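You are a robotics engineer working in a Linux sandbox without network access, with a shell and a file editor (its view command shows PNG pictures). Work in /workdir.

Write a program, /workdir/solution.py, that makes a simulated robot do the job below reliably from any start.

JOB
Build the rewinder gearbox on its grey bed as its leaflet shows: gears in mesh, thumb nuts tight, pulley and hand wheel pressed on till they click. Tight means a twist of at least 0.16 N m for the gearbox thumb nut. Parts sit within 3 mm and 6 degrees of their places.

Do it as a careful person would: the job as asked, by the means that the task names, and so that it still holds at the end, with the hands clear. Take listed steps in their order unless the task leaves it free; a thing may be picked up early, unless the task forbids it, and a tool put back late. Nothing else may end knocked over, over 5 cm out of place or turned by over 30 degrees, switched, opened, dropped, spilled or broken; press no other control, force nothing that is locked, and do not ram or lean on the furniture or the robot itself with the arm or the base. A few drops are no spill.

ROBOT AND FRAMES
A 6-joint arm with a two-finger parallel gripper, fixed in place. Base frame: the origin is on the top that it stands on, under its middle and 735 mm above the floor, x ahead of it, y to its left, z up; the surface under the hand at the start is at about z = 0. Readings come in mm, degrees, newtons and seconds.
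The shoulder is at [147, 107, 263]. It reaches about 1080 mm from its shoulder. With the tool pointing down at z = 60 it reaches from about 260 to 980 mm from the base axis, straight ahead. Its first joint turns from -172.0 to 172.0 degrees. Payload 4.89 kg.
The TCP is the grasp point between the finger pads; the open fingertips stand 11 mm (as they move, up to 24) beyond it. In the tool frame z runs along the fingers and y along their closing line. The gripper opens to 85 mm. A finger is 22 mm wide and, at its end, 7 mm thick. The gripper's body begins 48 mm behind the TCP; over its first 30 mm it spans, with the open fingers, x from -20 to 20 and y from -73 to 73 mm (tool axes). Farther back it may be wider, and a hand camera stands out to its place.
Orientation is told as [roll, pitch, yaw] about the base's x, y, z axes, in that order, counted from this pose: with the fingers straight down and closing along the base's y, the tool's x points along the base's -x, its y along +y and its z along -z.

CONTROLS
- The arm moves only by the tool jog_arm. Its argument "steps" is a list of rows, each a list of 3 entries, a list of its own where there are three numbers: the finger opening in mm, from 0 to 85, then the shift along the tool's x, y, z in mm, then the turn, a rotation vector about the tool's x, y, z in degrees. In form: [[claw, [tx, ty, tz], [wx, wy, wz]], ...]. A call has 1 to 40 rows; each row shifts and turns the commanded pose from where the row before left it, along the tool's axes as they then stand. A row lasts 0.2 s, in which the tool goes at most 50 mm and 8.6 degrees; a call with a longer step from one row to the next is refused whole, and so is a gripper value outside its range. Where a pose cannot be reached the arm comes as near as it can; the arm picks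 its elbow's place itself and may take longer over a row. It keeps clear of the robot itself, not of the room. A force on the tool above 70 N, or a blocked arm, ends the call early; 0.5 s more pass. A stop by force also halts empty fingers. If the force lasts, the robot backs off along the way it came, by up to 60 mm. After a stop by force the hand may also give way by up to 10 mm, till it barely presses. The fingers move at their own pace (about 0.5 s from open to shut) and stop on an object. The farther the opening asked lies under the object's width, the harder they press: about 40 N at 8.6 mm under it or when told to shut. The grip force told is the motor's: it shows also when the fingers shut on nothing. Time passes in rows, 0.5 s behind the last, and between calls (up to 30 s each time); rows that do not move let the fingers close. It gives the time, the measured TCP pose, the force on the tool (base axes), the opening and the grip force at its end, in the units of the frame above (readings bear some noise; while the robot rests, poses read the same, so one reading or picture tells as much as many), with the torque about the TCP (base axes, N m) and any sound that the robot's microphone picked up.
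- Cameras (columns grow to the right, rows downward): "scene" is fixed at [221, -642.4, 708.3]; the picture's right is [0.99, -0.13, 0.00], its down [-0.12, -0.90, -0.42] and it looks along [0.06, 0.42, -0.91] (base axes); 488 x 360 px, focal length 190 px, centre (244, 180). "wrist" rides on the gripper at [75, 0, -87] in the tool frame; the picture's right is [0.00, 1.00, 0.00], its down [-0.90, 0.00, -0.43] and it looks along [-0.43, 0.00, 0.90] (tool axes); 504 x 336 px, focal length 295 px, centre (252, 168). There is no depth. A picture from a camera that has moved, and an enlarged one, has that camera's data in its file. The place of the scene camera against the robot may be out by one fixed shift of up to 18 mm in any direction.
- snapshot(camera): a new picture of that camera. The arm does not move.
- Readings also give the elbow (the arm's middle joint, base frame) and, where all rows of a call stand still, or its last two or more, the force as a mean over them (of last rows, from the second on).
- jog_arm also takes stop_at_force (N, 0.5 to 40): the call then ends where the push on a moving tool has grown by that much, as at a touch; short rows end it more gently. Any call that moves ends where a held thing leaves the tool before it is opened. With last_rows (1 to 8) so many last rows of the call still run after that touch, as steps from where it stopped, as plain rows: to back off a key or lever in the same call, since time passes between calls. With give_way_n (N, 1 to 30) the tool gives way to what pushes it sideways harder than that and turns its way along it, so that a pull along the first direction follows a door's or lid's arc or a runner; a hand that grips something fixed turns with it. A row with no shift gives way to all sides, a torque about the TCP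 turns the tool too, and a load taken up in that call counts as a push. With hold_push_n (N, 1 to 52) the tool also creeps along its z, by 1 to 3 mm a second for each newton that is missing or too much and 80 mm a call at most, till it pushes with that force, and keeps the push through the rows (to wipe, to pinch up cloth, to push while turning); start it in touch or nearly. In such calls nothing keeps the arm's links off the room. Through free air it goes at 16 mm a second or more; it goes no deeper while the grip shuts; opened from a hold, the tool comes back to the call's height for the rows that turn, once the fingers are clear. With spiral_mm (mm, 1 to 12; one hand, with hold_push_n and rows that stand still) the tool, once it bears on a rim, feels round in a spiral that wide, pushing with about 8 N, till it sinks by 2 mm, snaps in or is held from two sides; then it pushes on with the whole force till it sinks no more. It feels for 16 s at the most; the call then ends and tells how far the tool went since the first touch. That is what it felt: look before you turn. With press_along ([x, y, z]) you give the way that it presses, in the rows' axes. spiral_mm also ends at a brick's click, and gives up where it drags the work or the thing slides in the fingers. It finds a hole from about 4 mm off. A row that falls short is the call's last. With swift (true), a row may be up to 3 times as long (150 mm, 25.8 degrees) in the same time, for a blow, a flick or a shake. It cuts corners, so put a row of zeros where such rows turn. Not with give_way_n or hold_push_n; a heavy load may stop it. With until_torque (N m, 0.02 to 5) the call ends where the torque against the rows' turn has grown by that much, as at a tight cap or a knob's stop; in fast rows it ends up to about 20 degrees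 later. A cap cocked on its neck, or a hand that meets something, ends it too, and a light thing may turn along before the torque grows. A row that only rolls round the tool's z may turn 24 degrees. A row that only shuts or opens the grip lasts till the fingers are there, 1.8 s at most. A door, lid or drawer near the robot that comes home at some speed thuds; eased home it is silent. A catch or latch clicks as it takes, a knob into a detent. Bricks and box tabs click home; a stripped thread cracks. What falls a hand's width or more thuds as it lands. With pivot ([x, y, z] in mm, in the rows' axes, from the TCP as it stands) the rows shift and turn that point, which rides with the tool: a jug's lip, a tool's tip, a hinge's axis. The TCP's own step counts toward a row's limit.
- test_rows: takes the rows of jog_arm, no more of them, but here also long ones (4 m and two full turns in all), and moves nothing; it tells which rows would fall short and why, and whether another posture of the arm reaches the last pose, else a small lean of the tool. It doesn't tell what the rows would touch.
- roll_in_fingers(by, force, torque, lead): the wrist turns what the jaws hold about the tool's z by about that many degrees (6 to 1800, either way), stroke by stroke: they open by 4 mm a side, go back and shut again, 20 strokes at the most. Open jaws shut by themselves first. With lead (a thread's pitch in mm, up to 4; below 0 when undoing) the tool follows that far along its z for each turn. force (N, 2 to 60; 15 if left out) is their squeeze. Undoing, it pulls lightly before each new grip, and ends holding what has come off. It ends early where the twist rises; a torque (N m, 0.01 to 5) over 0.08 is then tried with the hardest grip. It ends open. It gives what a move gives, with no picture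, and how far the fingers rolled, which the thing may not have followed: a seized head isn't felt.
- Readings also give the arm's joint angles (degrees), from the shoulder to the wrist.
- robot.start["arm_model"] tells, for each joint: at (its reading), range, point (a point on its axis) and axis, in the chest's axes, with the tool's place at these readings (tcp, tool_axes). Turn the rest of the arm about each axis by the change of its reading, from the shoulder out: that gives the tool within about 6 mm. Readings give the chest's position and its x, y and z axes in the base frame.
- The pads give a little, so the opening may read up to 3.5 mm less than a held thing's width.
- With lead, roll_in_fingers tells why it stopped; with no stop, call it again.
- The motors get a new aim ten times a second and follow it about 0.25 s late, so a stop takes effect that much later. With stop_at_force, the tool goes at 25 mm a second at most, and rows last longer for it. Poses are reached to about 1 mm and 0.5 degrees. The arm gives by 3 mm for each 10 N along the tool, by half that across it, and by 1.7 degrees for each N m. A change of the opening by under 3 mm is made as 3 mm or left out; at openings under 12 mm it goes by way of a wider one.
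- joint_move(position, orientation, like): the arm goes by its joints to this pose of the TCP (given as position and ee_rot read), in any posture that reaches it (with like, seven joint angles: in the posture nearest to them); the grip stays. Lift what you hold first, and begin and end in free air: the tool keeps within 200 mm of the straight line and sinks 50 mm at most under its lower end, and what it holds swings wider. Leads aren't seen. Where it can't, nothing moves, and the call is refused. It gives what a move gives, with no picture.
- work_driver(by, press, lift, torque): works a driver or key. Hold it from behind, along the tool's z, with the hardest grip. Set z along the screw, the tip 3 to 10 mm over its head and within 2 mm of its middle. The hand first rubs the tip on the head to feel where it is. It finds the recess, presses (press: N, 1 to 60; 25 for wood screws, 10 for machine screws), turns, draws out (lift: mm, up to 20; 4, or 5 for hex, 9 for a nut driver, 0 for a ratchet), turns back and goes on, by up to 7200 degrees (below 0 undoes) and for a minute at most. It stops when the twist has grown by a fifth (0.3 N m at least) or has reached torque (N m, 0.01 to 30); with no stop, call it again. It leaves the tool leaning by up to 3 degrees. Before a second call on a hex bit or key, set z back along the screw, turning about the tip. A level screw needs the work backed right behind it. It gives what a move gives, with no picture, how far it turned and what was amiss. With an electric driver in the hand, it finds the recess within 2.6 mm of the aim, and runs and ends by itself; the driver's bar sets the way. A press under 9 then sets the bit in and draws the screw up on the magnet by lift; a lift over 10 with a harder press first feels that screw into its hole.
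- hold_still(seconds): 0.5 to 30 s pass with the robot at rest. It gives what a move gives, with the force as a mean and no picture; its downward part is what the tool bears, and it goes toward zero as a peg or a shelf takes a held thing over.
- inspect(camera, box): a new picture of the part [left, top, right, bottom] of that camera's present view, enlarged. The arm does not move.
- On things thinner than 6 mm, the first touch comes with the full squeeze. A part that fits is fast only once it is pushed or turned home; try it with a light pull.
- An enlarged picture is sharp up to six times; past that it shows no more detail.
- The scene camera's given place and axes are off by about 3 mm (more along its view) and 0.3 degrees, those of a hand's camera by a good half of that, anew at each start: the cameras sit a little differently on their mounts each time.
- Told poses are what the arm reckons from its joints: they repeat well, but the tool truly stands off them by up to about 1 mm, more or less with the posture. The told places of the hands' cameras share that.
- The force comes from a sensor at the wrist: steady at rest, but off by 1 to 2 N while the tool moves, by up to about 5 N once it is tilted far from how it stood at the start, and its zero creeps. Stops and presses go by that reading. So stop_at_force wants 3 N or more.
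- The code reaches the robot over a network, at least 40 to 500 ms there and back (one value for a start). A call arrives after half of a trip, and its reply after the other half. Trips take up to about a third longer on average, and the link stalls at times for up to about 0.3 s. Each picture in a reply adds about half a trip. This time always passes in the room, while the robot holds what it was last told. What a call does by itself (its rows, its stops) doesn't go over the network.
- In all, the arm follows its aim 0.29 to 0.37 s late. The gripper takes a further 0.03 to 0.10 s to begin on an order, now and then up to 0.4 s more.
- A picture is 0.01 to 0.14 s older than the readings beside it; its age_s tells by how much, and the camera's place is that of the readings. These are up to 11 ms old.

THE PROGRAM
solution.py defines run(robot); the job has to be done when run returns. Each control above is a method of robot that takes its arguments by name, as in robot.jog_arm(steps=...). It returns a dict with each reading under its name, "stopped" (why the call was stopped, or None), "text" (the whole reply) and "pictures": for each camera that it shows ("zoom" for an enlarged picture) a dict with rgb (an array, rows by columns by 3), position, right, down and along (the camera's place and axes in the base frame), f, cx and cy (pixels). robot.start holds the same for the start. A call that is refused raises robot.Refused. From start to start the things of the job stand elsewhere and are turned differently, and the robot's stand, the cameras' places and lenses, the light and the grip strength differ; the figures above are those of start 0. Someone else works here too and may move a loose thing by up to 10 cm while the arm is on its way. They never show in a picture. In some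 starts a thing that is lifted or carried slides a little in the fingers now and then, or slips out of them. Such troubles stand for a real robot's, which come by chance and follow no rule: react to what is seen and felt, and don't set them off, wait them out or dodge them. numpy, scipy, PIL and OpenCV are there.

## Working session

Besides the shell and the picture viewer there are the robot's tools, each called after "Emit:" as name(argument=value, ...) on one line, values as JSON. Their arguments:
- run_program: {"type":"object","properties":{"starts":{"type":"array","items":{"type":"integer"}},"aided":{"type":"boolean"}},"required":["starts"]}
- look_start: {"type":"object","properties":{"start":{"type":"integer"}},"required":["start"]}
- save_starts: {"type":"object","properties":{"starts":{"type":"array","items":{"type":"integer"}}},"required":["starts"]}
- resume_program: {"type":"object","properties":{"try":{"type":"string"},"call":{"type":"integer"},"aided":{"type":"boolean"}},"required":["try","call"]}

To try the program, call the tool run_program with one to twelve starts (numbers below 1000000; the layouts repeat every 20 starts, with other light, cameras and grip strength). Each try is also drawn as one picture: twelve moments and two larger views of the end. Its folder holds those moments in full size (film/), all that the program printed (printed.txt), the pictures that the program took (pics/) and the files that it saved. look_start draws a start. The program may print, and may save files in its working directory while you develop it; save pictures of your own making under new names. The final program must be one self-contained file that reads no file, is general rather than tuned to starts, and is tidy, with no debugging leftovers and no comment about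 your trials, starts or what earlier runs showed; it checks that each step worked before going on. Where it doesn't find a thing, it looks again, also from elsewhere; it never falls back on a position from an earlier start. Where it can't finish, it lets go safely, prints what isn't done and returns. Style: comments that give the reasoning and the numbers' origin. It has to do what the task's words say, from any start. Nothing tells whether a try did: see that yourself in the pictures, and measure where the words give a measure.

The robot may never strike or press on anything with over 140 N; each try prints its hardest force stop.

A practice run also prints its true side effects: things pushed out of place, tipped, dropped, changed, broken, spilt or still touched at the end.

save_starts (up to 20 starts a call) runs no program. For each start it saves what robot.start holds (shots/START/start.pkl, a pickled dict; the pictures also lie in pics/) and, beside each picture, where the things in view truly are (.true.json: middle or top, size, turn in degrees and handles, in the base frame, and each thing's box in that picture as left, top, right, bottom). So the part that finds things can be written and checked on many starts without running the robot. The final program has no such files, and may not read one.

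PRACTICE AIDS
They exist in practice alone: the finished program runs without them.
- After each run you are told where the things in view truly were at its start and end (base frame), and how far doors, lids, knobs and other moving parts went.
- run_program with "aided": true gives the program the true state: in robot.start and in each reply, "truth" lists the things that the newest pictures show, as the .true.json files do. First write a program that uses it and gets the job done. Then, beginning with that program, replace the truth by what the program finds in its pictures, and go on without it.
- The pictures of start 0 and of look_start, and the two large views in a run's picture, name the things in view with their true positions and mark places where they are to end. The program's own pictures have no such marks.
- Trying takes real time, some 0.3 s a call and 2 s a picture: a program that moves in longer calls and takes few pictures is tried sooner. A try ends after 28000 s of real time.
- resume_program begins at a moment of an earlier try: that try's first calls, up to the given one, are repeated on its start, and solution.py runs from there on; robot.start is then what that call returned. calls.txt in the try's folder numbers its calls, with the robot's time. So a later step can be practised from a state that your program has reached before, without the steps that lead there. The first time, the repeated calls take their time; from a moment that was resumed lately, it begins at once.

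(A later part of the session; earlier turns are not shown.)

```bash
cd /workdir; cat src/g_move.py
```

```text
# ---------------------------------------------------------------- getting about and looking round

LEAST_MATCH = 0.42      # silhouettes of real parts match by 0.5 to 0.9


def looking_at(point, R, z):
    """The tool's pose at that height from which the point shows in the middle of the picture's part over the fingers."""
    sight, camera = R @ about_y(-17) @ UP, R @ MOUNT.p
    return Pose(point + sight * (z + camera[2] - point[2]) / sight[2] - camera, R)


class Scout:
    """Moves the hand safely over the bench, and keeps the record of what stands on it."""

    def __init__(self, robot):
        self.robot = robot
        self.arm = Arm(robot)
        self.eye = Eye(self.arm)
        self.bench = None
        self.part, self.held = None, None       # the part in the fingers, and its pose in the tool's axes
        self.width = 0.0                        # how wide it is between the pads
        self.bias = None                        # how the picture at the grasp differed from that pose
        self.misses = []                        # (colour, place) where a close look showed no such part
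        self.fallen = set()                     # kinds of which one may lie any way up
        self.looked_at = None                   # the middle of the last look round

    @property
    def load(self):
        return None if self.part is None else self.held.out(self.part.kind.corners)

    def carrying_height(self):
        """Hand and load pass 16 mm over the studs and all parts."""
        return 16 + max([STUD_TOP] + [part.points[:, 2].max() for part in self.bench.parts if part is not self.part])

    def above(self, tool):
        points = np.concatenate([hand_corners(tool, self.arm.claw), arm_spine(tool) - LINK_RADIUS * UP])
        if self.part is not None:
            points = np.concatenate([points, tool.out(self.load)])
        return tool.raised(max(0.0, self.carrying_height() - points[:, 2].min()))

    def rise(self, claw=None):
        """Lifts the hand over all parts; only there do the fingers change their opening."""
        self.arm.go(self.above(self.arm.aim))
        if claw is not None and claw != self.arm.claw:
            self.arm.set_claw(claw)

    def routes(self, start, end):
        """Ways from start to end, the plain ones first: each end may first draw back from the leaflet,
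        or toward the bed, before the hand turns."""
        bed = self.bench.bed
        detours = [[NONE, -80 * bed.R[:, 1], 0.4 * at_height(bed.out([0, -60, 0]) - pose.p, 0), -170 * bed.R[:, 1]]
                   for pose in (start, end)]
        for top in (0, 220, 320):
            for i, j in sorted(itertools.product(range(4), repeat=2), key=sum):
                a, b = start.shifted(detours[0][i]), end.shifted(detours[1][j])
                a, b = (pose.raised(max(0.0, top - pose.p[2])) for pose in (a, b))
                for arc in (False, True):
                    yield between(start, a) + between(a, b, arc) + between(b, end)

    def clear_routes(self, start, end, points):
        """Those routes that leave 10 mm of room to the points, or as much as their ends do."""
        def room(pose):
            return self.bench.room(pose, self.arm.claw, points, self.load)

        points = points[points[:, 2] > 25]
        wanted = min(11.0, room(start), room(end)) - 1
        if room(end) > -6:
            yield from (route for route in self.routes(start, end) if all(room(pose) > wanted for pose in route))

    def travel(self, goal):
        """Straight up, over everything or round it, and straight down to the goal."""
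        arm, known = self.arm, self.bench.points(self.part)
        start, end = self.above(arm.aim), self.above(goal)
        for points in (np.concatenate([known, self.bench.clutter]), known):
            for route in itertools.islice(self.clear_routes(start, end, points), 8):
                poses = between(arm.aim, start) + [start] + route + [end] + between(end, goal)
                if arm.allows(poses):
                    return arm.move(poses)
        raise NoWay("there is no clear way for the arm")

    def can_stand(self, poses):
        """Whether the robot's own check passes these poses, whatever it says of the way there."""
        way = between(self.arm.aim, poses[0], True)[::4] + poses
        short = self.robot.test_rows(steps=self.arm.rows(way)).get("would fall short", "")
        return all(int(row) <= len(way) - len(poses) for row in re.findall(r"\d+", short.split("(")[0]))

    # ---- the bed

    def spot_bed_from_above(self):
        """Looks outward from high up and near the robot's column, where the hand meets nothing."""
        arm = self.arm
        arm.go(Pose(at_height(arm.aim.p, max(400.0, arm.aim.p[2])), arm.aim.R))
        first = heading(arm.pose.p - SHOULDER)
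        for offset in (0, -25, 25, -50, 50, -80, 80):
            azimuth = first + offset
            for radius, lean in ((340, -8), (400, 0)):
                poses = between(arm.aim, Pose(at_height(SHOULDER + radius * along(azimuth), 400), tool_axes(azimuth, lean)), True)
                if abs(azimuth) < 100 and arm.allows(poses):
                    arm.move(poses)
                    view = self.eye.wide()
                    self.eye.wood = wood_chroma(view)
                    bed = None if self.eye.wood is None else spot_bed(view, self.eye.wood)
                    if bed is not None:
                        yield bed
                        arm.go(Pose(at_height(arm.aim.p, 400), arm.aim.R))
                    break

    def measure_bed(self, bed):
        """Pictures of the four holes with the hand turned all round and once leaning give the bed's
        place and the camera's true mount. None if they don't agree."""
        arm, eye, views = self.arm, self.eye, []
        swing = Posture(Pose(bed.p, DOWN)).swing
        for roll, z, lean in ((0, 210, 0), (-70, 130, 0), (-140, 130, 0), (-70, 150, 22),
                              (0, 130, 0), (70, 130, 0), (140, 130, 0), (70, 190, 0)):
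            pose = looking_at(at_height(bed.p, BED_TOP), tool_axes(swing - roll, lean), z)
            if not views:
                arm.move(between(arm.aim, Pose(at_height(pose.p, 400), pose.R), True))
            if not arm.allows(between(arm.aim, pose)):
                continue
            arm.go(pose)
            if not views:       # a bed that was cut off in the overview may be out by a hole or two
                wide = eye.wide()
                contrast, bed = max((hole_contrast(wide, bed @ Pose([u, 0, 0]), 14, 5) for u in range(-72, 73, 18)), key=lambda k: k[0])
                if contrast < 0.2:
                    return None
            views.append(eye.close(bed.out([[u, 0, BED_TOP] for u in HOLES]), 32))
        for _ in range(2):
            bed, error = calibrate(eye, views, bed)
        if error > 0.5:
            eye.mount = MOUNT
            return None
        return bed if np.median([label_side(view, bed) for view in views]) > 0 else bed @ Pose(NONE, about_z(180))

    # ---- the loose parts

    def stations(self, cells):
        """Poses for overviews, 45 mm higher than the leaflet, and which of the cells each one shows
        within 39 degrees of the vertical."""
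        bench, options = self.bench, []
        for radius, lean in ((300, 22), (420, 22), (540, 22), (650, 22), (720, 12), (800, 0), (860, -8)):
            for azimuth in np.arange(-100, 101, 3000 / radius):
                pose = Pose(at_height(SHOULDER + radius * along(azimuth), 310), tool_axes(azimuth, lean))
                behind = bench.bed.into([pose.p, *arm_spine(pose)[:19]])[:, 1].max()
                if Posture(pose).reachable(10) and behind < (bench.wall or 340) - 100 and abs(bench.bed.into(pose.p)[0]) < HALF_SPAN:
                    view = self.eye.blind(pose)
                    options.append((pose, view.shows(cells, 15) & (unit(view.camera.p - cells)[:, 2] > 0.78)))
        return options

    def overviews(self, cells):
        """Pictures in which each of these cells shows twice, as far as the arm can manage it."""
        self.rise(85.0)
        options, wanted, views = self.stations(cells), np.full(len(cells), 2), []
        while options:
            gains = np.array([(wanted[shown] ** 2).sum() for _, shown in options])
            if gains.max() < 6:
                break
            pose, shown = options.pop(int(np.argmax(gains / [600 + apart(k[0].p, self.arm.pose.p) for k in options])))
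            try:
                if self.bench.wall is None:
                    poses = between(self.arm.aim, pose, True)
                    if not self.arm.allows(poses):
                        continue
                    self.arm.move(poses)
                else:
                    self.travel(pose)
            except NoWay:
                continue
            views.append(self.eye.wide())
            wanted[shown] = np.maximum(wanted[shown] - 1, 0)
            options = [k for k in options if apart(k[0].p, pose.p) > 90]
        return views

    def hide_known(self, view):
        """Leaves the fingers, the leaflet and the gearbox out of all searches in this picture."""
        view.open = open_pixels(view, self.bench.hulls + [k for part in self.bench.parts if part.fitted for k in part.hulls])
        return view

    def take_stock(self, views, inside, wanted):
        """Brings the record of the loose parts in a region up to date. A part stays on it unless bare bench shows
        in its place or something else matches clearly better. The wanted kind is also looked for lying down."""
        bench = self.bench
        views = [self.hide_known(view) for view in views]
        bench.parts = [k for k in bench.parts if k.fitted or k.kind is not SHAFT or not k.upright]
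        old = [k for k in bench.parts if not k.fitted and inside(k.place)]
        bench.parts = [k for k in bench.parts if k not in old]
        found = [k for k in old if all(colour_share(view, k, "wood") < 0.5 for view in views)]
        for part in found:
            part.score = max(LEAST_MATCH, match_silhouette(views, part.kind, part.pose, 0)[0] + 0.1)
        for kind in LOOSE_KINDS + [SHAFT] * (wanted is SHAFT):
            tilts = SHAFT.rests if kind is SHAFT else (0, *kind.rests) if kind is wanted else (0,)
            found += [Part(kind, pose.raised(bench.bed.p[2]), score) for score, pose in sightings(views, kind, inside, tilts)]
        # A shaft has no colour of its own, so all else comes first.
        for part in sorted(found, key=lambda k: (k.kind is SHAFT, -k.score)):
            if part.score >= LEAST_MATCH and inside(part.place) and not any(part.overlaps(k) for k in bench.parts if not k.fitted):
                bench.parts.append(part)
        if sum(k.fitted and k.kind is SHAFT for k in bench.parts) < len(HOLES):
            bench.parts += [Part(SHAFT, rack.pose @ Pose([x, 0, RACK_FLOOR]), rack.score)
                            for rack in bench.parts if rack.kind is RACK for x in RACK_HOLES]

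    def survey(self, wanted=None):
        """Looks over all of the bench that the arm can reach."""
        bench, bed = self.bench, self.bench.bed
        cells = level_grid(bed @ Pose([0, -50, 0]), 560, 320, 40).reshape(-1, 3)
        reach, q = np.hypot(*(cells - SHOULDER)[:, :2].T), bed.into(cells)
        views = self.overviews(cells[(reach > 170) & (reach < 1020) & ((np.abs(q[:, 0]) > 200) | (q[:, 1] < 150))])
        if bench.wall is None:
            score, leaflet = find_leaflet([self.hide_known(view) for view in views], bed)
            if score < 0.3:
                raise Trouble("the leaflet was not found")
            bench.add_leaflet(leaflet)
        bench.parts = [part for part in bench.parts if part.fitted]
        self.take_stock(views, lambda p: apart(p, SHOULDER) < 1060 and (np.abs(bed.into(p)[:2]) < [620, 440]).all(), wanted)
        bench.map_clutter(views)

    def look_round(self, place, wanted, radius=170.0):
        cells = level_grid(Pose(at_height(place, 0)), radius, radius, 30).reshape(-1, 3)
        cells = cells[np.hypot(*(cells - place)[:, :2].T) < radius]
        self.take_stock(self.overviews(cells), lambda p: apart(p, place) < radius, wanted)
        self.looked_at = place

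    def study(self, part):
        """Finds how a fallen part lies, from close by and from sides as different as can be had.
        Tells whether it is there."""
        bench, kind, place = self.bench, part.kind, part.place
        self.rise(85.0)
        points, others, views = bench.points_near(place), cKDTree(bench.points(part)), []
        poses = [self.above(looking_at(place, tool_axes(yaw, lean), 140)) for yaw in range(0, 360, 20) for lean in (-30, -10, 10, 25)]
        poses = [k for k in poses if Posture(k).reachable(8) and bench.room(k, 85, points) > 15 and self.eye.blind(k).shows(place, 40)]
        poses = [k for k in poses if clearance(k, 85, bench.clutter) > 5] or poses
        poses = [k for k in poses if others.query(np.linspace(place, (k @ MOUNT).p, 30)[3:])[0].min() > 12] or poses
        sights = [UP]
        while poses and len(views) < 3:
            pose = min(poses, key=lambda k: max(unit((k @ MOUNT).p - place) @ sight for sight in sights))
            poses.remove(pose)
            try:
                self.travel(pose)
            except NoWay:
                continue
            views.append(self.hide_known(self.eye.close(place, kind.radius + kind.height / 2 + 30)))
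            sights.append(unit(views[-1].camera.p - place))
        spot, angle = at_height(place, bench.bed.p[2]), heading(part.pose.R[:, 0])
        rests = [best_rest(views, kind, spot, angle, (tilt,)) for tilt in (0, *kind.rests)]
        score, pose = max(rests, key=lambda k: k[0])
        free_score, free_pose = free_fit(views, kind, pose)
        log('  STUDY', kind.name, len(views), [round(k[0], 2) for k in rests], pose.out(kind.centre), 'free', round(free_score, 2), free_pose.out(kind.centre), round(tilt_of(free_pose)), truth_near(self, kind, place))
        part.pose, part.studied = free_pose if free_score > score + 0.1 else pose, True
        return free_score > 0.5

    def find_everything(self):
        for rough in self.spot_bed_from_above():
            bed = self.measure_bed(rough)
            if bed is not None:
                self.bench = Bench(bed)
                self.arm.go(Pose(at_height(self.arm.aim.p, 310), self.arm.aim.R))
                return self.survey()
        raise Trouble("the bed was not found")
```

```bash
cd /workdir; cat src/h_grip.py
```

```text
# ---------------------------------------------------------------- choosing a grasp

SPARE = 12.0        # the fingers open this much wider than a part to get round it
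SQUEEZE = 10.0      # and ask for this much less to hold it, which gives their full 40 N
MOST_LEAN = 58.0    # so far the wrist can lean every way


def slant(held):
    """The hand's lean at which a part that it holds this way is upright."""
    return math.degrees(math.atan2(held.R[0, 2], -held.R[2, 2]))


def landing(kind, held, width):
    """The hand's lean and the part's tilt for putting it down without the hand meeting the bench first: upright,
    or else so little tilted that it falls on its foot, or else at rest with the least tilt. 360 if there is none."""
    tilts = np.array([*np.arange(0, max(1, kind.topple - 9), 2), *kind.rests])
    leans = slant(held) - np.sign(slant(held)) * tilts
    ups = np.stack([np.sin(np.radians(leans)), 0 * leans, -np.cos(np.radians(leans))])
    tips = np.array([[x, 0, tip_reach(width)] for x in (-11, 11)])
    wrist = np.array([[x * (LINK_RADIUS + 10), 0, z] for x in (-1, 1) for z in (-132, -262)])
    body = np.concatenate([hand_corners(Pose(NONE), width + SPARE, 2), wrist])
    lowest = np.minimum((tips @ ups).min(0) - 0.5, (body @ ups).min(0) - 5)
    clear = np.flatnonzero((lowest > (held.out(kind.corners) @ ups).min(0)) & (np.abs(leans) < MOST_LEAN))
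    return (leans[clear[0]], tilts[clear[0]]) if len(clear) else (0.0, 360.0)


class Grasp:
    """A tool pose for gripping a part (given with its pose, as some have no top) where it is that wide."""

    def __init__(self, tool, pose, width):
        self.tool, self.pose, self.width = tool, pose, width
        self.merit = self.room = 0.0
        self.final = False          # whether the part can be fitted as it is then held
        self.landing = (0.0, 0.0)   # if not, the hand's lean and the part's tilt for putting it down
        self.way = None             # poses from the grasp up to carrying height

    def follow(self, pose):
        """Moves all of it along with the part."""
        change = pose @ self.pose.inverse()
        self.tool, self.pose, self.way = change @ self.tool, pose, [change @ k for k in self.way]


class GraspSearch:
    """Finds a grasp of one part among what stands round it."""

    def __init__(self, bench, part, height, can_stand):
        self.bench, self.part, self.height, self.can_stand = bench, part, height, can_stand
        self.lift = height - part.points[:, 2].min()
        self.points = bench.points_near(part.place, part)
        self.clutter = bench.clutter[np.hypot(*(bench.clutter - part.place)[:, :2].T) < 300]
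        self.swept = np.concatenate([part.points - dz * UP for dz in (0, 7, 15, 30, 50)])
        self.refused = []           # wrist places at which the robot would meet itself
        self.dice = np.random.default_rng(0)

    def rate(self, grasp):
        """Room at the grasp counts most, then room over it, and then keeping away from the arm's limits."""
        tool, gap, posture = grasp.tool, grasp.width + SPARE, Posture(grasp.tool)
        rooms = [self.bench.room(tool.raised(dz), gap, self.points) for dz in (0, 30, self.lift)]
        grasp.room = rooms[0]
        grasp.merit = (min(rooms[0], 8) + 0.5 * np.clip(min(rooms), -20, 10)
                       + 0.2 * np.clip(clearance(tool, gap, self.clutter), -20, 10) - abs(posture.roll) / 100
                       - 0.1 * max(0.0, INNER_REACH + 50 - posture.radius, posture.stretch - (UPPER_ARM + FOREARM - 30)))
        return grasp

    def upright_grasps(self):
        kind, pose = self.part.kind, self.part.pose
        width = kind.grips[0].width
        for yaw in heading(pose.R[:, 0]) + np.arange(0, 360, kind.period or 10):
            grasp = Grasp(Pose(pose.p + UP * (kind.tips + tip_reach(width)), tool_axes(yaw)), pose, width)
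            grasp.final = True
            yield self.rate(grasp)

    def leaning_grasp(self, pose, grip, x):
        """The grasp at a yaw and lean that has the grip's middle so far aside on the pads and back from their tips."""
        yaw, lean, aside, back = x
        kind, R, tip = self.part.kind, tool_axes(yaw, lean), tip_reach(grip.width)
        line = pose.out(np.linspace(UP * grip.low, UP * grip.high, 15))
        tool = self.off_bench(Pose(line[7] - R @ [aside, 0, tip - back], R), tip)
        grasp = self.rate(Grasp(tool, pose, grip.width))
        q = tool.into(line)
        depth = np.minimum(11 - np.abs(q[:, 0]), 18 - np.abs(tip - 18 - q[:, 2]))        # within the 22 x 36 mm pads
        hold = ramp(depth, 0, 2).mean() * (grip.high - grip.low) / grip.least
        free = min(clearance(tool, grip.width + SPARE, self.swept), clearance(tool, grip.width + 7, self.part.points))
        put_lean, tilt = grasp.landing = landing(kind, tool.inverse() @ pose, grip.width)
        grasp.final = kind is SHAFT and tilt == 0       # it would not stand safely on the bench
        if hold < 1 or free < 1.5 or tilt > 180 or (kind is SHAFT and tilt > 0 and self.part.upright):
            grasp.room = -math.inf
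        grasp.merit += (20 * min(hold, 1) + 2 * min(hold, 2) + min(depth.max(), 4) + 3 * min(free, 1.6) + min(free, 2.5)
                        - 0.06 * abs(lean) - 0.06 * abs(put_lean) - 0.08 * tilt - 2 * (tilt > 0) - 8 * (tilt >= 90)
                        - 20 * (grasp.room == -math.inf) - 20 * self.near_refused(tool))
        return grasp

    def leaning_grasps(self):
        """The best of random grasps, each improved by small steps. The fingers close level and across the part's axis."""
        part, kind, trials = self.part, self.part.kind, []
        poses = [part.pose]
        if kind.either_way and not part.upright:
            poses.append(part.pose @ Pose(UP * kind.height, about_y(180)))
        any_yaw = abs(part.pose.R[2, 2]) > 0.995 and not kind.period
        ahead = heading(part.pose.R[:, 0 if kind.period else 2])
        for _ in range(1500):
            pose, grip = poses[self.dice.integers(len(poses))], kind.grips[self.dice.integers(len(kind.grips))]
            yaw = self.dice.uniform(0, 360) if any_yaw else ahead + 180 * self.dice.integers(2)
            x = np.array([yaw, self.dice.uniform(-55, 70), self.dice.normal(0, 6), self.dice.uniform(-6, 18)])
            trials.append((self.leaning_grasp(pose, grip, x).merit, pose, grip, x))
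        for _, pose, grip, x in sorted(trials, key=lambda k: -k[0])[:12]:
            _, x = climb(lambda y: self.leaning_grasp(pose, grip, y).merit, x, [10 * any_yaw, 8, 4, 4], 120)
            yield self.leaning_grasp(pose, grip, x)

    def end_grasps(self):
        """A part that has rolled up against something is taken by its ends and laid elsewhere."""
        kind, pose = self.part.kind, self.part.pose
        if abs(tilt_of(pose) - 90) < 6:
            tip, middle = tip_reach(kind.height), pose.out(UP * kind.height / 2)
            for side, lean, aside in itertools.product((-90, 90), range(-30, 41, 10), (-8, -4, 0, 4, 8)):
                R = tool_axes(heading(pose.R[:, 2]) + side, lean)
                tool = Pose(middle - R @ [aside, 0, tip - 7], R)
                grasp = self.rate(Grasp(self.off_bench(tool, tip), pose, kind.height))
                grasp.merit -= 0.1 * abs(lean) + 0.2 * abs(aside)
                grasp.landing = (lean, 90.0)
                if tip - grasp.tool.into(middle)[2] > 2:
                    yield grasp

    def off_bench(self, tool, tip):
        lowest = tool.out([[-11, 0, tip], [11, 0, tip]])[:, 2].min()
        return tool.raised(max(0.0, self.bench.bed.p[2] + 0.7 - lowest))

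    def near_refused(self, tool):
        wrist = Posture(tool).wrist
        return any(np.linalg.norm(wrist - other) < 15 for other in self.refused)

    def way_out(self, grasp, least):
        """Poses from the grasp up to carrying height that all have more than the least room: straight
        up, or else felt out step by step on the record. None if there are none."""
        bench, gap = self.bench, grasp.width + SPARE
        load = (grasp.tool.inverse() @ grasp.pose).out(self.part.kind.corners)
        way = [grasp.tool.raised(dz) for dz in np.linspace(0, self.lift, 8)]
        if all(bench.room(pose, gap, self.points) > least for pose in way):
            return way

        def merit(pose):
            room, lowest = bench.room(pose, gap, self.points, load), pose.out(load)[:, 2].min()
            if room < least or lowest < 2 or clearance(pose, gap, self.part.points) < 1.5:
                return -math.inf
            return min(room, 14) + 0.3 * min(lowest, self.height + 5) - 0.05 * apart(pose.p, bench.bed.p)

        way = [grasp.tool]
        for count in range(30):
            size = min(1.0, 0.4 + 0.2 * count)
            way.append(max((Pose(way[-1].p + 12 * size * unit(self.dice.normal([0, 0, 0.5])),
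                                 turn(self.dice.normal(0, 2 * size, 3)) @ way[-1].R) for _ in range(40)), key=merit))
            if merit(way[-1]) == -math.inf:
                return None
            if way[-1].out(load)[:, 2].min() > self.height and bench.room(way[-1], gap, self.points, load) > 10:
                return way
        return None

    def best(self):
        """Upright if that can be done. The record errs by some 4 mm on the safe side, hence the last resort."""
        leaning, ends = self.leaning_grasps, self.end_grasps
        rounds = [(self.upright_grasps, 0.5)] if self.part.upright else []
        for options, least in rounds + [(leaning, 2), (leaning, 0.5), (ends, 0.5), (leaning, -1), (ends, -3), (leaning, -5)]:
            for grasp in sorted((k for k in options() if k.room > least), key=lambda k: -k.merit)[:12]:
                if not self.near_refused(grasp.tool):
                    grasp.way = self.way_out(grasp, least)
                    if grasp.way is None:
                        continue
                    if self.can_stand(grasp.way[::-3] + [grasp.tool]):
                        return grasp
                    self.refused.append(Posture(grasp.tool).wrist)
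        raise NoWay(f"the fingers can't get round the {self.part.kind.name}")


# ---------------------------------------------------------------- picking up and setting down

class Hand(Scout):
    """Picks parts up and lets them go."""

    def viewpoint(self, part, way):
        """A pose over the way's end from which the camera looks down on the part steeply."""
        points = self.bench.points_near(part.place, part)
        for z, shift in ((200, 40), (200, 0), (160, 20)):
            pose = Pose(at_height(way[-1].p, max(z, way[-1].p[2])) - shift * at_height(way[-1].R[:, 0], 0), way[-1].R)
            if (all(self.bench.room(pose.toward(way[-1], share), 85, points) > 8 for share in (0, 0.5, 1))
                    and self.eye.blind(pose).shows(part.points, 8).mean() > 0.9):
                return pose
        return way[-1]

    def strange_near(self, view, place):
        """Whether something with a part's colour lies within 60 mm of the place that is not on record."""
        known = hull_mask(view, [hull for part in self.bench.parts for hull in part.hulls])
        known = cv2.dilate(known, np.ones((2 * math.ceil(9 * view.scale(place)) + 1,) * 2, np.uint8))
        painted = np.max([paint(view, colour) for colour in PAINTS], 0) * self.hide_known(view).open > 0.7
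        strange = cv2.erode((painted & (known == 0)).astype(np.uint8), np.ones((3, 3), np.uint8))
        return (strange * hull_mask(view, [circle(60, 0, 20) + at_height(place, 0)])).sum() > 50 * view.scale(place) ** 2

    def measure(self, part, grasp):
        """Fits a standing part in a picture from the viewpoint and in one from just outside of the grasp,
        which also tells the spacers apart. Tells whether it was there in both."""
        arm, kind = self.arm, part.kind
        kinds = SPACERS if kind in SPACERS else [kind]
        shape = kinds[-1].points[kinds[-1].points[:, 2] > kind.height - 45]
        freedom = ON_BENCH + (YAW_FREE if kind.period else [])
        far, fits = self.eye.close(part.pose.out(shape), 10), {}
        for k in kinds:
            turns = (-3, -1.5, 0, 1.5, 3) if kind.period else (0,)
            pose, score = max((slide(far, k.outline, part.pose @ Pose(NONE, about_z(a)), 13 if kind is SHAFT else 9) for a in turns), key=lambda f: f[1])
            log('  far', k.name, pose.p, round(score, 2))
            if score > 0.3:
                fits[k] = refine([far], k.outline, pose, freedom)[0]
        if not fits:
            return False
        grasp.follow(fits.get(kind, next(iter(fits.values()))))
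        outside = [k for k in grasp.way if clearance(k, 0.0, grasp.pose.out(shape)) > 12] or grasp.way[-1:]
        arm.claw = grasp.width + SPARE
        arm.move(between(arm.aim, outside[-1]) + outside[::-1])
        near, best = self.eye.close(grasp.pose.out(shape), 8), 0.3
        for k, first in fits.items():
            second, score = slide(near, k.outline, first, 3.5)
            if score > best:
                second = refine([near], k.outline, second, freedom)[0]
                best, part.kind, part.pose, part.score = score, k, meeting(far, first, near, second, k.height), 1.0
            log('  near', k.name, second.p - first.p, part.pose.p, round(score, 2))
        if best > 0.3:
            grasp.follow(part.pose)
        return best > 0.3

    def grip(self, part, grasp):
        """Goes in round the part along the way, shuts the fingers and takes it out. Tells whether they got it."""
        arm, way, width = self.arm, grasp.way, grasp.width
        here = int(np.argmin([np.linalg.norm(k.p - arm.aim.p) for k in way]))
        arm.go(way[here])
        if hand_corners(grasp.tool, width)[:, 2].min() < part.points[:, 2].min() + 1.2:
            # The bench is felt, as the pictures give its height only to a millimetre.
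            arm.feel(grasp.tool.raised(-4), 5, way[:here][::-1])
            arm.go(arm.aim.raised(tip_reach(width) - tip_reach(width + SPARE) + 0.3))
        else:
            arm.feel(grasp.tool, 7, way[1:here][::-1])
        if np.linalg.norm(arm.pose.p - grasp.tool.p) < 4:
            arm.set_claw(max(0.0, width - SQUEEZE))
            if abs(arm.gap - width) < 3.0:
                self.part, self.held, self.width = part, arm.pose.inverse() @ grasp.pose, width
                if grasp.final:
                    self.note_hold()
            else:
                arm.set_claw(width + SPARE)
        arm.move([k for k in way if k.p[2] > arm.aim.p[2] + 2] or way[-1:])
        return self.part is not None

    def hold_picture(self):
        kind = self.part.kind
        return self.eye.close((self.arm.pose @ self.held).out(kind.points[np.abs(kind.points[:, 0]) < 60]), 10)

    def see_hold(self, view, ways, span, spreads):
        """The held part's pose in the tool's axes by the picture, or None. It is searched along two ways,
        then fitted within the spreads: mm downward and level between the pads, and degrees of turn in them."""
        tool, kind = view.tool, self.part.kind
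        outline, y = FREE_SHAFT if kind is SHAFT else kind.outline, tool.R[:, 1]
        found, score = slide(view, outline, tool @ self.held @ self.bias, span, ways)
        freedom = [(spreads[0] * UP, NONE), (spreads[1] * np.cross(y, UP), NONE), (0.5 * y, NONE), (NONE, spreads[2] * y)]
        found, share = refine([view], outline, found, freedom, (5, 4, 3, 2, 2))
        log('  seehold', round(score, 2), round(share, 2))
        return tool.inverse() @ found if score > 0.25 else None

    def note_hold(self):
        """The pads centre a part and square it up. What the picture then makes of its pose is the fit's own error."""
        axis, y = self.held.R[:, 2], self.arm.pose.R[:, 1]
        self.held = Pose(self.held.p * [1, 0, 1], turn(np.degrees(np.cross(axis, unit(axis * [1, 0, 1])))) @ self.held.R)
        self.bias = Pose(NONE)
        seen = self.see_hold(self.hold_picture(), np.array([np.cross(y, UP), y]), 2.5, (2, 2, 1))
        if seen is not None and np.linalg.norm(seen.p - self.held.p) < 2.5:
            self.bias = self.held.inverse() @ seen

    def check_hold(self, felt):
        """A part may have slid in the fingers, most likely downward, unless its height was just felt.
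        Two pictures, 14 mm over each other, keep the edges of the background out of the fit."""
        arm, first = self.arm, self.hold_picture()
        arm.go(arm.aim.raised(-14))
        view, y = self.hold_picture(), arm.pose.R[:, 1]
        if arm.gap < self.width - 4.5:
            raise Slipped("it is no longer in the fingers")
        view.twin = first
        if felt:
            seen = self.see_hold(view, np.array([np.cross(y, UP), y]), 6, (0.5, 3, 3))
        else:
            seen = self.see_hold(view, np.array([UP, y]), 12, (3, 1.5, 2))
        if seen is not None:
            seen = seen @ self.bias.inverse()
            log('  hold', seen.p - self.held.p, turn_of(seen.R @ self.held.R.T)[1].round(1), 'bias', self.bias.p)
            self.robot.note('hold', self.part.kind.name, self.held, self.bias)
            self.held = seen

    def let_go(self):
        part, self.part = self.part, None
        part.pose = self.arm.pose @ self.held
        self.arm.set_claw(self.width + SPARE)
        return part

    def free_spots(self, wanted):
        """Bare spots of the bench that the hand reaches upright: near ones first, with the room wanted round them."""
        bench = self.bench
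        spots = bench.cells[::2, ::2][bench.bare[::2, ::2]]
        taken = np.concatenate([bench.points(self.part), bench.cells[~bench.bare]])
        free = cKDTree(taken[:, :2]).query(spots[:, :2])[0] - self.part.kind.radius
        cost = np.hypot(*(spots - self.part.place)[:, :2].T) + 10 * np.maximum(wanted - free, 0)
        reach = np.hypot(*(spots - SHOULDER)[:, :2].T)
        return spots[[i for i in np.argsort(cost) if free[i] > 32 and 360 < reach[i] < 870]]

    def set_down(self, lean, tilt, wanted=35.0):
        """Puts the held part on a free spot with the hand at that lean, to take it anew from there."""
        bench, arm, kind = self.bench, self.arm, self.part.kind
        log('  LAND', kind.name, 'slant', round(slant(self.held)), 'lean', round(lean), 'tilt', tilt)
        for spot in self.free_spots(wanted + (0 if tilt == 0 else 20 if tilt < 90 else 55)):
            points = np.concatenate([bench.points_near(spot, self.part), bench.clutter])
            upright = Pose(at_height(spot, 30), tool_axes(heading(spot - SHOULDER)))
            # Leaning across the arm's direction leaves the wrist most room, now and for the next grasp.
            for yaw in heading(spot - SHOULDER) + np.array([90, -90, 60, -60, 120, -120, 0]):
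                R = tool_axes(yaw, lean)
                goal = Pose(spot - at_height(R @ self.held.out(kind.centre), (self.load @ R[2]).min()), R)
                poses = [self.above(goal), goal.raised(50), goal]
                if (bench.room(goal.raised(-20 if lean == 0 else 0), self.width + SPARE, points) > 1
                        and min(bench.room(pose, self.width + SPARE, points) for pose in (upright, *poses[:2], goal.raised(8))) > 8
                        and self.can_stand(poses)):
                    try:
                        self.travel(goal.raised(12))
                    except NoWay:
                        continue
                    arm.feel(goal.raised(-6), 5)
                    part = self.let_go()
                    part.studied = False
                    if tilt == 0:
                        part.pose = Pose(at_height(part.pose.p, bench.bed.p[2]), about_z(heading(part.pose.R[:, 0])))
                    else:
                        self.find_fallen(part, spot, 110)
                    return
        raise NoWay(f"there is no free spot to put the {kind.name} on")

    def find_fallen(self, part, place, radius):
        self.bench.parts.remove(part)
        self.fallen.add(part.kind)
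        self.look_round(place, part.kind, radius)

    def candidates(self, kind):
        """The parts on record that may be of this kind, the likeliest first."""
        def doubts(part):
            return sum(colour == part.kind.colour and apart(place, part.place) < 12 for colour, place in self.misses)

        parts = [k for k in self.bench.parts if not k.fitted and doubts(k) < 2
                 and (k.kind is kind or kind in SPACERS and k.kind in SPACERS and k.score < 1)]
        return sorted(parts, key=lambda k: 0.3 * doubts(k) + 0.015 * abs(k.kind.height - kind.height) - k.score)

    def take(self, part, kind):
        """One attempt at a part on record. Tells whether the hand then holds that kind, ready to be fitted."""
        place, recorded = part.place, part.kind
        if not part.studied and (not part.upright or recorded in self.fallen and recorded is not SHAFT):
            self.robot.tag = kind.name + ' study'
            if not self.study(part):
                raise Missing()
        grasp = GraspSearch(self.bench, part, self.carrying_height(), self.can_stand).best()
        look = self.viewpoint(part, grasp.way) if part.upright else grasp.way[-1]
        log('PICK', kind.name, place, 'tilt', round(tilt_of(part.pose)), 'lean', round(math.degrees(math.asin(grasp.tool.R[2, 0]))), 'yaw', round(heading(-grasp.tool.R[:, 0])), 'n', len(grasp.way), 'room', round(grasp.room, 1), 'w', grasp.width)
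        self.robot.tag = kind.name + ' look'
        self.rise(grasp.width + SPARE if look is grasp.way[-1] else 85.0)
        self.travel(look)
        if part.upright:
            if self.looked_at is None or apart(self.looked_at, place) > 100:
                if self.strange_near(self.eye.wide(), place):
                    log('STRANGE')
                    self.look_round(place, kind)
                    return False
            if not self.measure(part, grasp):
                raise Missing()
            if part.kind is not recorded or part.kind is not kind:
                return False
        if not self.grip(part, grasp):
            log('NO GRIP')
            self.fallen.add(kind)
            raise Missing()
        if kind is SHAFT:
            self.misses.append((kind.colour, place))
        if not grasp.final:
            self.set_down(*grasp.landing)
        return grasp.final

    def make_room(self, part):
        """Moves the nearest standing part aside that may be in the hand's way. Tells whether there was one."""
        others = [k for k in self.bench.parts if k is not part and not k.fitted and k.upright and k.kind not in (SHAFT, RACK)]
        for other in sorted(others, key=lambda k: cdist(k.points, part.points).min()):
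            if cdist(other.points, part.points).min() < 60:
                with contextlib.suppress(Missing, NoWay):
                    if self.take(other, other.kind):
                        self.set_down(0.0, 0.0, 80.0)
                    return True
                if self.part is not None:
                    raise NoWay(f"there is no free spot for the {other.kind.name}")
        return False

    def pick(self, kind):
        """Finds a loose part of that kind and takes it; where it isn't as recorded, looks again."""
        surveys, moved, self.looked_at = 0, 0, None
        for _ in range(25):
            if not self.candidates(kind):
                if surveys == 3:
                    break
                surveys += 1
                self.misses.clear()
                self.survey(kind)
                continue
            part = self.candidates(kind)[0]
            miss = (kind.colour, part.place)
            try:
                if self.take(part, kind):
                    return
            except Missing:
                log('MISSING')
                self.misses.append(miss)
                self.bench.parts = [k for k in self.bench.parts if k.fitted or not k.overlaps(part)]
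                self.look_round(miss[1], kind)
            except NoWay:
                log('NOWAY')
                if self.part is not None:
                    raise
                moved += 1
                if moved > 3 or not self.make_room(part):
                    self.misses += [miss, miss]
        raise Trouble(f"no {kind.name} could be found and picked up")
```

```bash
cd /workdir; cat src/i_job.py; cat dev/rec.py dev/z_run.py dev/z_drop.py dev/z_groups.py dev/plan.py dev/ed.py dev/lg.py dev/pm.py
```

```text
# ---------------------------------------------------------------- the job

SHAFT_FOOT, SHAFT_TOP = 6.0, 78.0
COVER_FOOT = BED_TOP + PILLAR.height
NUT_FOOT = COVER_FOOT + COVER.height
HUB_TOP, WHEEL_FOOT = 92.0, 81.0
BOSS = 14.0             # how high the middle of a nut, the pulley or the hand wheel is over its foot
NUT_TWIST = 0.24        # half as much again as the 0.16 N m that count as tight
NUT_LEAD = 1.0          # the studs are M6


class Step:
    """A part and where it goes: along the bed, the height of what it has to get over, and of its seat.
    It is lowered till `rest` mm are left to screw or press it down."""

    def __init__(self, kind, u, entry, seat, rest=0.0):
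        self.kind, self.u, self.entry, self.seat, self.rest = kind, u, entry, seat, rest


# The leaflet's order. Each gear stands on its spacer.
STEPS = ([Step(SHAFT, u, BED_TOP, SHAFT_FOOT) for u in HOLES]
         + [Step(spacer, u, SHAFT_TOP, BED_TOP) for u, spacer in zip(HOLES, SPACERS)]
         + [Step(gear, u, SHAFT_TOP, BED_TOP + spacer.height) for u, gear, spacer in zip(HOLES, GEARS, SPACERS)]
         + [Step(PILLAR, u, STUD_TOP, BED_TOP) for u in STUDS]
         + [Step(COVER, 0.0, HUB_TOP, COVER_FOOT)]
         + [Step(NUT, u, STUD_TOP, NUT_FOOT, 7.0) for u in STUDS]
         + [Step(PULLEY, HOLES[0], HUB_TOP, WHEEL_FOOT, 1.5), Step(HAND_WHEEL, HOLES[3], HUB_TOP, WHEEL_FOOT, 1.5)])


class Job(Hand):
    """Builds the gearbox step by step."""

    def __init__(self, robot):
        super().__init__(robot)
        self.todo = list(STEPS)

    def seat(self, step):
        return self.bench.bed @ Pose([step.u, 0, step.seat])

    def over(self, step, z, yaw):
        """The tool's pose that has the held part upright over its seat, with its foot at that height."""
        R = tool_axes(yaw, slant(self.held))
        return Pose(self.bench.bed.out([step.u, 0, z]) - R @ self.held.p, R)

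    def plan_yaw(self, step):
        """The hand's yaw with most room at the part's seat, also for twisting it a little."""
        bench, gap = self.bench, self.width + SPARE
        points, options = bench.points_near(bench.bed.p, self.part), []
        for yaw in heading(bench.bed.R[:, 0]) + np.arange(0, 360, step.kind.period or 15):
            poses = [self.over(step, step.seat + dz, yaw + twist) for dz, twist in ((70, 0), (30, 0), (0, -6), (0, 6))]
            room = min(bench.room(pose, gap, points) for pose in poses)
            if room > -2:
                options.append((min(room, 10) - abs(Posture(poses[0]).roll) / 200, yaw, poses))
        for _, yaw, poses in sorted(options, key=lambda k: -k[0]):
            log('PUT', step.kind.name, step.u, round(_, 1), round(yaw), 'slant', round(slant(self.held)))
            if self.can_stand(poses):
                return yaw
        raise NoWay(f"the hand has no room to fit the {step.kind.name}")

    def foot(self):
        """Where the held part's foot is, in the bed's frame."""
        return self.bench.bed.into((self.arm.pose @ self.held).p)

    def reckon_foot(self, foot):
        """Corrects the hold by what a touch has shown."""
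        self.held = self.held.shifted(self.arm.pose.R.T @ self.bench.bed.R @ (foot - self.foot()))

    def lower(self, step, yaw):
        """Threads the held part on, with a little more force each time it is held up. Tells whether it got down."""
        arm, depth, twist = self.arm, step.seat + step.rest, 0.0
        for attempt, next_twist in enumerate((5, -5, 9, -9, 2.5, -2.5, 7)):
            arm.feel(self.over(step, depth - 4, yaw + twist), min(7 + 3 * attempt, 16))
            z = self.foot()[2]
            log('  foot', self.foot() - [step.u, 0, depth], 'F', self.bench.bed.R.T @ arm.force)
            if z < depth + 2.0:
                return True
            if z > step.entry - 5:
                # It stands on the rim. Feeling round would twist a shaft out of the fingers.
                if attempt > 1 or z > step.entry + 2 or step.kind is SHAFT:
                    return False
                arm.jog(arm.still(3), hold_push_n=8, spiral_mm=4, press_along=(arm.pose.R.T @ -UP).tolist())
                if self.foot()[2] < z - 1.5:
                    self.reckon_foot([step.u, 0, self.foot()[2]])
            elif step.kind in GEARS:        # it stands on its neighbour's teeth, which are 15 degrees apart
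                twist = next_twist
                arm.go(self.over(step, z + 2.5, yaw + twist))
            elif attempt > 2:
                return False
        return False

    def put_on(self, step):
        """Fetches the part and lowers it to its place; the fingers still hold it then."""
        arm, felt = self.arm, False
        self.pick(step.kind)
        yaw = self.plan_yaw(step)
        self.travel(self.over(step, step.entry + 30, yaw))
        self.robot.tag = step.kind.name + ' over'
        arm.heard.clear()
        for aside in (0, 0, 1.8, -1.8, 3.5, -3.5):      # the pads fix it one way; the other way it is tried farther out
            self.check_hold(felt)
            self.reckon_foot(self.foot() + aside * along(yaw) @ self.bench.bed.R)
            arm.go(self.over(step, step.entry + 5, yaw))
            if self.lower(step, yaw):
                return
            u, v, z = self.foot()
            felt = z > step.entry - 5
            if z > step.entry + 1.5:
                self.reckon_foot([u, v, step.entry])
            arm.go(arm.aim.raised(step.entry + 30 - self.foot()[2]))
        raise Trouble(f"the {step.kind.name} does not go on")

    def in_place(self, step):
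        """Looks whether the part is on its seat: by its colour, or by its edges if it is as grey as the bed.
        If it doesn't show, the hand turns to look from two more sides."""
        part = Part(step.kind, self.seat(step))
        self.rise()
        self.robot.tag = step.kind.name + ' check'
        swing = Posture(Pose(part.place, DOWN)).swing
        for yaw in (None, swing - 60, swing + 60):
            if yaw is not None:
                self.travel(looking_at(part.place, tool_axes(yaw), 170))
            view = self.eye.close(part.points, 8)
            view.open = open_pixels(view)
            log('  seen', round(slide(view, step.kind.outline, part.pose, 2)[1], 2), round(colour_share(view, part, step.kind.colour), 2), truth_of(self, step.kind, part.pose))
            if step.kind.colour in ("steel", "white"):
                if slide(view, step.kind.outline, part.pose, 2)[1] > 0.36:
                    return True
            elif colour_share(view, part, step.kind.colour) > 0.4:
                return True
        return False

    def press(self, step, forces):
        """Presses the shut fingertips on the middle of a fitted part, with each force in turn till it clicks.
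        Returns how far over its seat it then is."""
        arm = self.arm
        top = self.seat(step).raised(BOSS + tip_reach(0)).p
        self.rise(0.0)
        self.travel(Pose(top + 16 * UP, tool_axes(heading(-arm.aim.R[:, 0]))))
        for force in forces:
            if force > 40:      # more than a move can stop at
                arm.jog(arm.still(10), hold_push_n=force)
            else:
                arm.feel(Pose(top - 16 * UP, arm.aim.R), force)
            log('  PRESS', force, round(arm.pose.p[2] - top[2], 1), arm.heard, arm.force)
            if "snap" in " ".join(arm.heard):
                break
        over = arm.pose.p[2] - top[2]
        self.rise()
        return over

    def tighten(self):
        """Rolls the held nut down till the twist rises; its six turns take three calls. Tells whether it did."""
        arm = self.arm
        for _ in range(5):
            reply = arm.take(self.robot.roll_in_fingers(by=1800, force=15, torque=NUT_TWIST, lead=NUT_LEAD))
            arm.claw = arm.gap
            log('  ROLL', reply['stopped'], reply.get('fingers rolled'))
            if reply["stopped"]:
                return "torque asked for" in reply["stopped"]
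        return False

    def make_fast(self, step, tight):
        """A nut has to be both tight and down on the cover; a wheel has to click."""
        arm, width = self.arm, step.kind.grips[0].width
        if step.kind is NUT:
            for _ in range(3):
                over = self.press(step, [5])
                if tight and over < 3:
                    return
                arm.set_claw(width + SPARE)
                arm.go(Pose(self.seat(step).raised(over + NUT.tips + tip_reach(width)).p, arm.aim.R))
                tight = self.tighten()
            raise Unfinished("a thumb nut is on its stud but not tight")
        if step.kind in (PULLEY, HAND_WHEEL):
            self.press(step, [12, 24, 34, 40, 52])
            if "snap" not in " ".join(arm.heard):
                raise Unfinished(f"the {step.kind.name} is on its hub but did not click")

    def fit(self, step):
        """One try at a step. Tells whether the part then is in its place; raises if it is there but not fast."""
        kind, tight = step.kind, False
        try:
            self.put_on(step)
            tight = kind is NUT and self.tighten()
            part = self.let_go()
        except Slipped:
            part, self.part = self.part, None
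            log('SLIP', kind.name, self.arm.pose.p)
            self.robot.tag = 'slip'
        place = self.arm.pose.p
        if part is None:
            return False
        if apart(place, self.seat(step).p) > 60 or not self.in_place(step):
            self.find_fallen(part, place, 250)
            log('  AFTER', truth_of(self, kind, None), [(k.kind.name, k.place.round(), round(tilt_of(k.pose)), round(k.score, 2)) for k in self.candidates(kind)])
            return False
        part.pose, part.fitted = self.seat(step), True
        self.make_fast(step, tight)
        return True

    def free_hand(self):
        """Puts down what the hand still holds, and lifts the hand over all parts."""
        arm = self.arm
        if self.part is not None:
            try:
                self.set_down(*landing(self.part.kind, self.held, self.width))
            except Trouble:
                if self.part is not None:
                    arm.feel(arm.aim.raised(-arm.aim.p[2]), 4)
                    self.let_go()
        self.rise(85.0)

    def build(self):
        self.find_everything()
        log('BED', self.bench.bed.p, heading(self.bench.bed.R[:, 0]), [(k.kind.name[:5], round(k.score, 2)) for k in self.bench.parts])
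        while self.todo:
            step = self.todo[0]
            for tries_left in range(4, -1, -1):
                try:
                    if self.fit(step):
                        break
                except Trouble as trouble:
                    log('TROUBLE', repr(trouble))
                    if not tries_left:
                        raise
                    self.free_hand()
                    self.survey(step.kind)
            else:
                raise Trouble(f"the {step.kind.name} was lost again and again")
            self.todo.pop(0)

    def withdraw(self):
        """Leaves the hand open and empty, high over the bench on the near side of the bed."""
        if self.bench is not None:
            self.free_hand()
            spot = at_height(self.bench.bed.out([0, -100, 0]), 280)
            self.travel(Pose(spot, tool_axes(Posture(Pose(spot, DOWN)).swing)))
# ---- dev recorder
import pickle, sys, time, traceback
np.set_printoptions(precision=2, suppress=True, linewidth=170)
LOGF = open('dev.txt', 'w')
def log(*a):
    print(*a, file=LOGF, flush=True)
class Rec:
    def __init__(s, robot):
        s.r = robot; s.start = robot.start; s.Refused = robot.Refused; s.n = 0; s.last = robot.start; s.pics = []; s.tag = ''; s.truth = {}; s.notes = []
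        s.seen = [robot.start.get('truth')]
        if 'wrist' not in (s.start.get('pictures') or {}): s.start = dict(s.start, pictures=robot.snapshot(camera='wrist')['pictures'])
    def __getattr__(s, name):
        f = getattr(s.r, name)
        def call(**k):
            r = f(**k); s.n += 1
            if 'position' in r:
                s.last = r
                o = {a: b for a, b in k.items() if a != 'steps'}
                log(f"  #{s.n} {name} {len(k.get('steps', []))}r {o or ''} t={r['clock']:.0f} p={r['position']} rot={r['ee_rot']} F={r['contact_force']} T={r['wrist_torque']} gap={r['finger_gap']}/{r['finger_force']} J={[round(a) for a in r['joint angles']]}", (r['stopped'] or '')[:90],
                    *[f'{a}={r[a]}' for a in r if a not in ('stopped', 'text', 'clock', 'position', 'ee_rot', 'contact_force', 'wrist_torque', 'finger_gap', 'finger_force', 'joint angles', 'elbow', 'chest position', 'chest axes', 'pictures', 'truth', "joints allow a turn about the tool's z of")])
            for cam, p in (r.get('pictures') or {}).items():
                q = dict(p); q['rgb'] = cv2.imencode('.png', np.asarray(p['rgb'], np.uint8))[1]
                s.pics.append(dict(n=s.n, tag=s.tag, pic=q, pos=s.last['position'], gap=s.last['finger_gap'], truth=r.get('truth'), cam=cam))
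                if r.get('truth'): s.seen.append(r['truth'])
                log(f'  #{s.n} {name} {s.tag}')
            return r
        return call
    def note(s, *a): s.notes.append((s.n, *[(k.p, k.R) if isinstance(k, Pose) else k for k in a]))
    def save(s, **extra):
        pickle.dump(dict(pics=s.pics, notes=s.notes, truth0=s.start.get('truth'), **extra), open('log.pkl', 'wb'))
NAMES = {'steel shaft': SHAFT, 'short gear spacer': SPACERS[0], 'medium gear spacer': SPACERS[1], 'long gear spacer': SPACERS[2], 'extra long gear spacer': SPACERS[3],
         'purple gear wheel': PURPLE, 'green gear wheel': GREEN, 'yellow gear wheel': YELLOW, 'orange gear wheel': ORANGE, 'cover pillar': PILLAR, 'gearbox cover': COVER,
         'gearbox thumb nut': NUT, 'belt pulley': PULLEY, 'hand wheel': HAND_WHEEL}
def truth_of(job, kind, pose):
    bed = job.bench.bed
    if pose is None:
        return sorted({(tuple(t['centre']), t['tilt']) for T in job.robot.seen[-4:] for t in T or [] if NAMES.get(t['name']) is kind})
    return [((bed.R.T @ (t['centre'] - pose.p)).round().tolist(), t['tilt']) for t in job.robot.seen[-1] or [] if NAMES.get(t['name']) is kind and apart(t['centre'], pose.p) < 15]
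def truth_near(job, kind, place):
    return sorted({(tuple(t['centre']), t['tilt']) for T in job.robot.seen[-3:] for t in T or [] if NAMES.get(t['name']) is kind and apart(t['centre'], place) < 60})
def run(robot):
    robot = Rec(robot); job = Job(robot)
    try:
        job.build(); print('done')
    except Exception as e:
        print(repr(e)); log(traceback.format_exc())
    robot.save(mount=(job.eye.mount.p, job.eye.mount.R), wood=job.eye.wood, **(dict(bed=(job.bench.bed.p, job.bench.bed.R)) if job.bench else {}))
def knock(job, kind, lean, tilt):
    """dev: leave a part of this kind tumbled on a free spot"""
    arm = job.arm
    job.pick(kind)
    if tilt is not None:
        if lean:
            part = job.part; fs = job.free_spots; job.free_spots = lambda w: fs(110)
            try: job.set_down(0, 0)
            finally: del job.free_spots
            gs = GraspSearch(job.bench, part, job.carrying_height(), job.can_stand); d = gs.dice
            def some():
                for _ in range(1200):
                    yield gs.leaning_grasp(part.pose, kind.grips[0], [d.uniform(0, 360), lean + d.normal(0, 3), d.normal(0, 6), d.uniform(-6, 14)])
            gs.leaning_grasps = some; gs.upright_grasps = lambda: []
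            g = gs.best(); arm.claw = g.width + SPARE; job.travel(g.way[-1])
            if not job.grip(part, g): raise Trouble('dev grip')
        rl = slant(job.held) + (tilt if lean <= 0 else -tilt); done = False
        for spot in job.free_spots(100)[:40]:
            pts = np.concatenate([job.bench.points_near(spot, job.part), job.bench.clutter])
            for yaw in heading(spot - SHOULDER) + np.array([90, -90, 60, -60, 120, -120, 0, 180]):
                R = tool_axes(yaw, rl); goal = Pose(spot - at_height(R @ job.held.out(kind.centre), (job.load @ R[2]).min() - 4), R)
                low = min(hand_corners(goal, job.width + SPARE)[:, 2].min() - 8, arm_spine(goal)[:, 2].min() - 62)
                goal = goal.raised(max(0, -low))
                if job.bench.room(goal, job.width + SPARE, pts) > 4 and job.bench.room(job.above(goal), 40, pts) > 8 and job.can_stand([job.above(goal), goal]):
                    try: job.travel(goal); done = True; break
                    except NoWay: pass
            if done: break
    part = job.let_go(); job.robot.hold_still(seconds=1); job.robot.tag = 'fallen'; job.find_fallen(part, arm.pose.p, 250)
    log('FOUND', kind.name, [(k.kind.name, k.place.round(), round(tilt_of(k.pose)), round(k.score, 2)) for k in job.candidates(kind)], truth_of(job, kind, None))
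def run(robot):
    robot = Rec(robot); job = Job(robot)
    group = list(GROUPS[WHICH(robot.start)]); fit = job.fit
    def fit2(step):
        for g in list(group):
            if g[0] is step.kind:
                group.remove(g)
                try: knock(job, *g)
                except NoWay as e:
                    log('FAILED knock', repr(e)); job.free_hand()
        return fit(step)
    job.fit = fit2
    try:
        job.build(); print('done')
    except Exception as e:
        print(repr(e)); log(traceback.format_exc())
    try: job.withdraw()
    except Exception as e:
        print(repr(e)); log(traceback.format_exc())
    robot.save(mount=(job.eye.mount.p, job.eye.mount.R), wood=job.eye.wood, **(dict(bed=(job.bench.bed.p, job.bench.bed.R)) if job.bench else {}))
GROUPS = [[(SHAFT, 0, 45), (NUT, 65, 135)], [(SHAFT, 0, None), (PURPLE, 50, 100)], [(ORANGE, 55, 120), (COVER, 0, 25)], [(GREEN, 60, 135), (SPACERS[0], 40, 90)],
          [(SPACERS[3], 0, 50), (PULLEY, 60, 135), (NUT, 65, 150)], [(YELLOW, 50, 90), (HAND_WHEEL, 0, None), (SHAFT, 0, 60)]]
XS = [[541.7, -0.4], [336.5, -401.7], [277.7, -449.4], [562.8, -264.2], [473.9, -31.2], [618.9, -65.0]]
def WHICH(start): return int(np.argmin([np.linalg.norm(np.array(start['position'][:2]) - k) for k in XS]))
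import sys,time; sys.path.insert(0,'/workdir/dev')
from dl import *
def log(*a): pass
def mkjob(s):
    d=surv(s); bed=Pose(at_height(d['bed'].p,0),d['bed'].R); V=[v for v in d['views'] if v.tag=='survey']
    if s==19: bed=bed@Pose([36,0,0])
    j=Job.__new__(Job); j.eye=d['eye']; j.bench=Bench(bed); j.part=None; j.misses=[]
    class A: claw=85.; aim=pose=V[-1].tool
    j.arm=A(); j.can_stand=lambda p: True
    j.bench.add_leaflet(find_leaflet([j.hide_known(v) for v in V],bed)[1])
    j.take_stock(V,lambda p: apart(p, SHOULDER) < 1060 and (np.abs(bed.into(p)[:2]) < [620, 440]).all(),None); j.bench.map_clutter(V)
    return j
def lean_of(t): return round(math.degrees(math.atan2(t.R[2,0],-t.R[2,2])))
def descr(j,part,g):
    held=g.tool.inverse()@g.pose; l,t=g.landing
    return f'l{lean_of(g.tool)} c{g.room:.0f} w{g.width}'+(f' n{len(g.way)}' if len(g.way)!=8 else '')+f' ->l{l:.0f} t{t:.0f}'
if __name__=='__main__':
  for s in map(int,sys.argv[1:]):
    j=mkjob(s); B=j.bench; out=f'{s}: n={len(B.parts)}'; t0=time.time()
    for st in STEPS:
        c=j.candidates(st.kind)
        if not c: out+=f' NONE {st.kind.name}'; continue
        part=c[0]
        try:
            g=GraspSearch(B,part,j.carrying_height(),j.can_stand).best()
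            if not g.final or g.room<2 or len(g.way)!=8: out+=f' | {st.kind.name[:7]} r{apart(g.tool.p,SHOULDER):.0f} '+descr(j,part,g)
        except NoWay: out+=f' | FAIL {st.kind.name} {B.bed.into(part.pose.p)[:2].round()} r{apart(part.pose.p,SHOULDER):.0f}'
        part.fitted=True; part.pose=B.bed@Pose([st.u,0,st.seat])
    print(out,f't{time.time()-t0:.0f}',flush=True)
def sub(f,a,b):
    f='/workdir/src/'+f+'.py'; s=open(f).read(); assert s.count(a)==1,(f,a[:60],s.count(a)); open(f,'w').write(s.replace(a,b))
def cut(f,a,b,new):
    f='/workdir/src/'+f+'.py'; s=open(f).read(); assert s.count(a)==1,(f,a,s.count(a)); i=s.index(a); j=s.index(b,i) if b else len(s); open(f,'w').write(s[:i]+new+s[j:])
import sys,glob,re
pat=sys.argv[2] if len(sys.argv)>2 else '.'
for f in sorted(glob.glob(f'/workdir/runs/{sys.argv[1]}*/dev.txt'),key=lambda f:int(re.search(r'start(\d+)',f)[1])):
    print('==',f.split('/')[-2])
    for l in open(f):
        if not l.startswith('  #') and re.search(pat,l): print(re.sub(r' +',' ',l.rstrip().replace('np.float64',''))[:200])
import sys; sys.path.insert(0,'/workdir/dev')
from dl import *
import re
pat=sys.argv[2]; cols=int(sys.argv[3]); sc=float(sys.argv[4]); lo,hi=(map(int,sys.argv[5].split('-')) if len(sys.argv)>5 else (0,99999))
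d=loadrec(sys.argv[1],pat,lo,hi); ims=[]
for v in d['views']:
    if re.search(pat,v.tag) and lo<=v.n<=hi:
        im=bgr(v,1.25); cv2.putText(im,f'{v.n} {v.tag}',(3,22),0,0.4/sc if sc<0.8 else 0.5,(0,255,255),2 if sc<0.6 else 1); ims.append(im)
print(len(ims)); mont(ims[:60],cols,sc)
```

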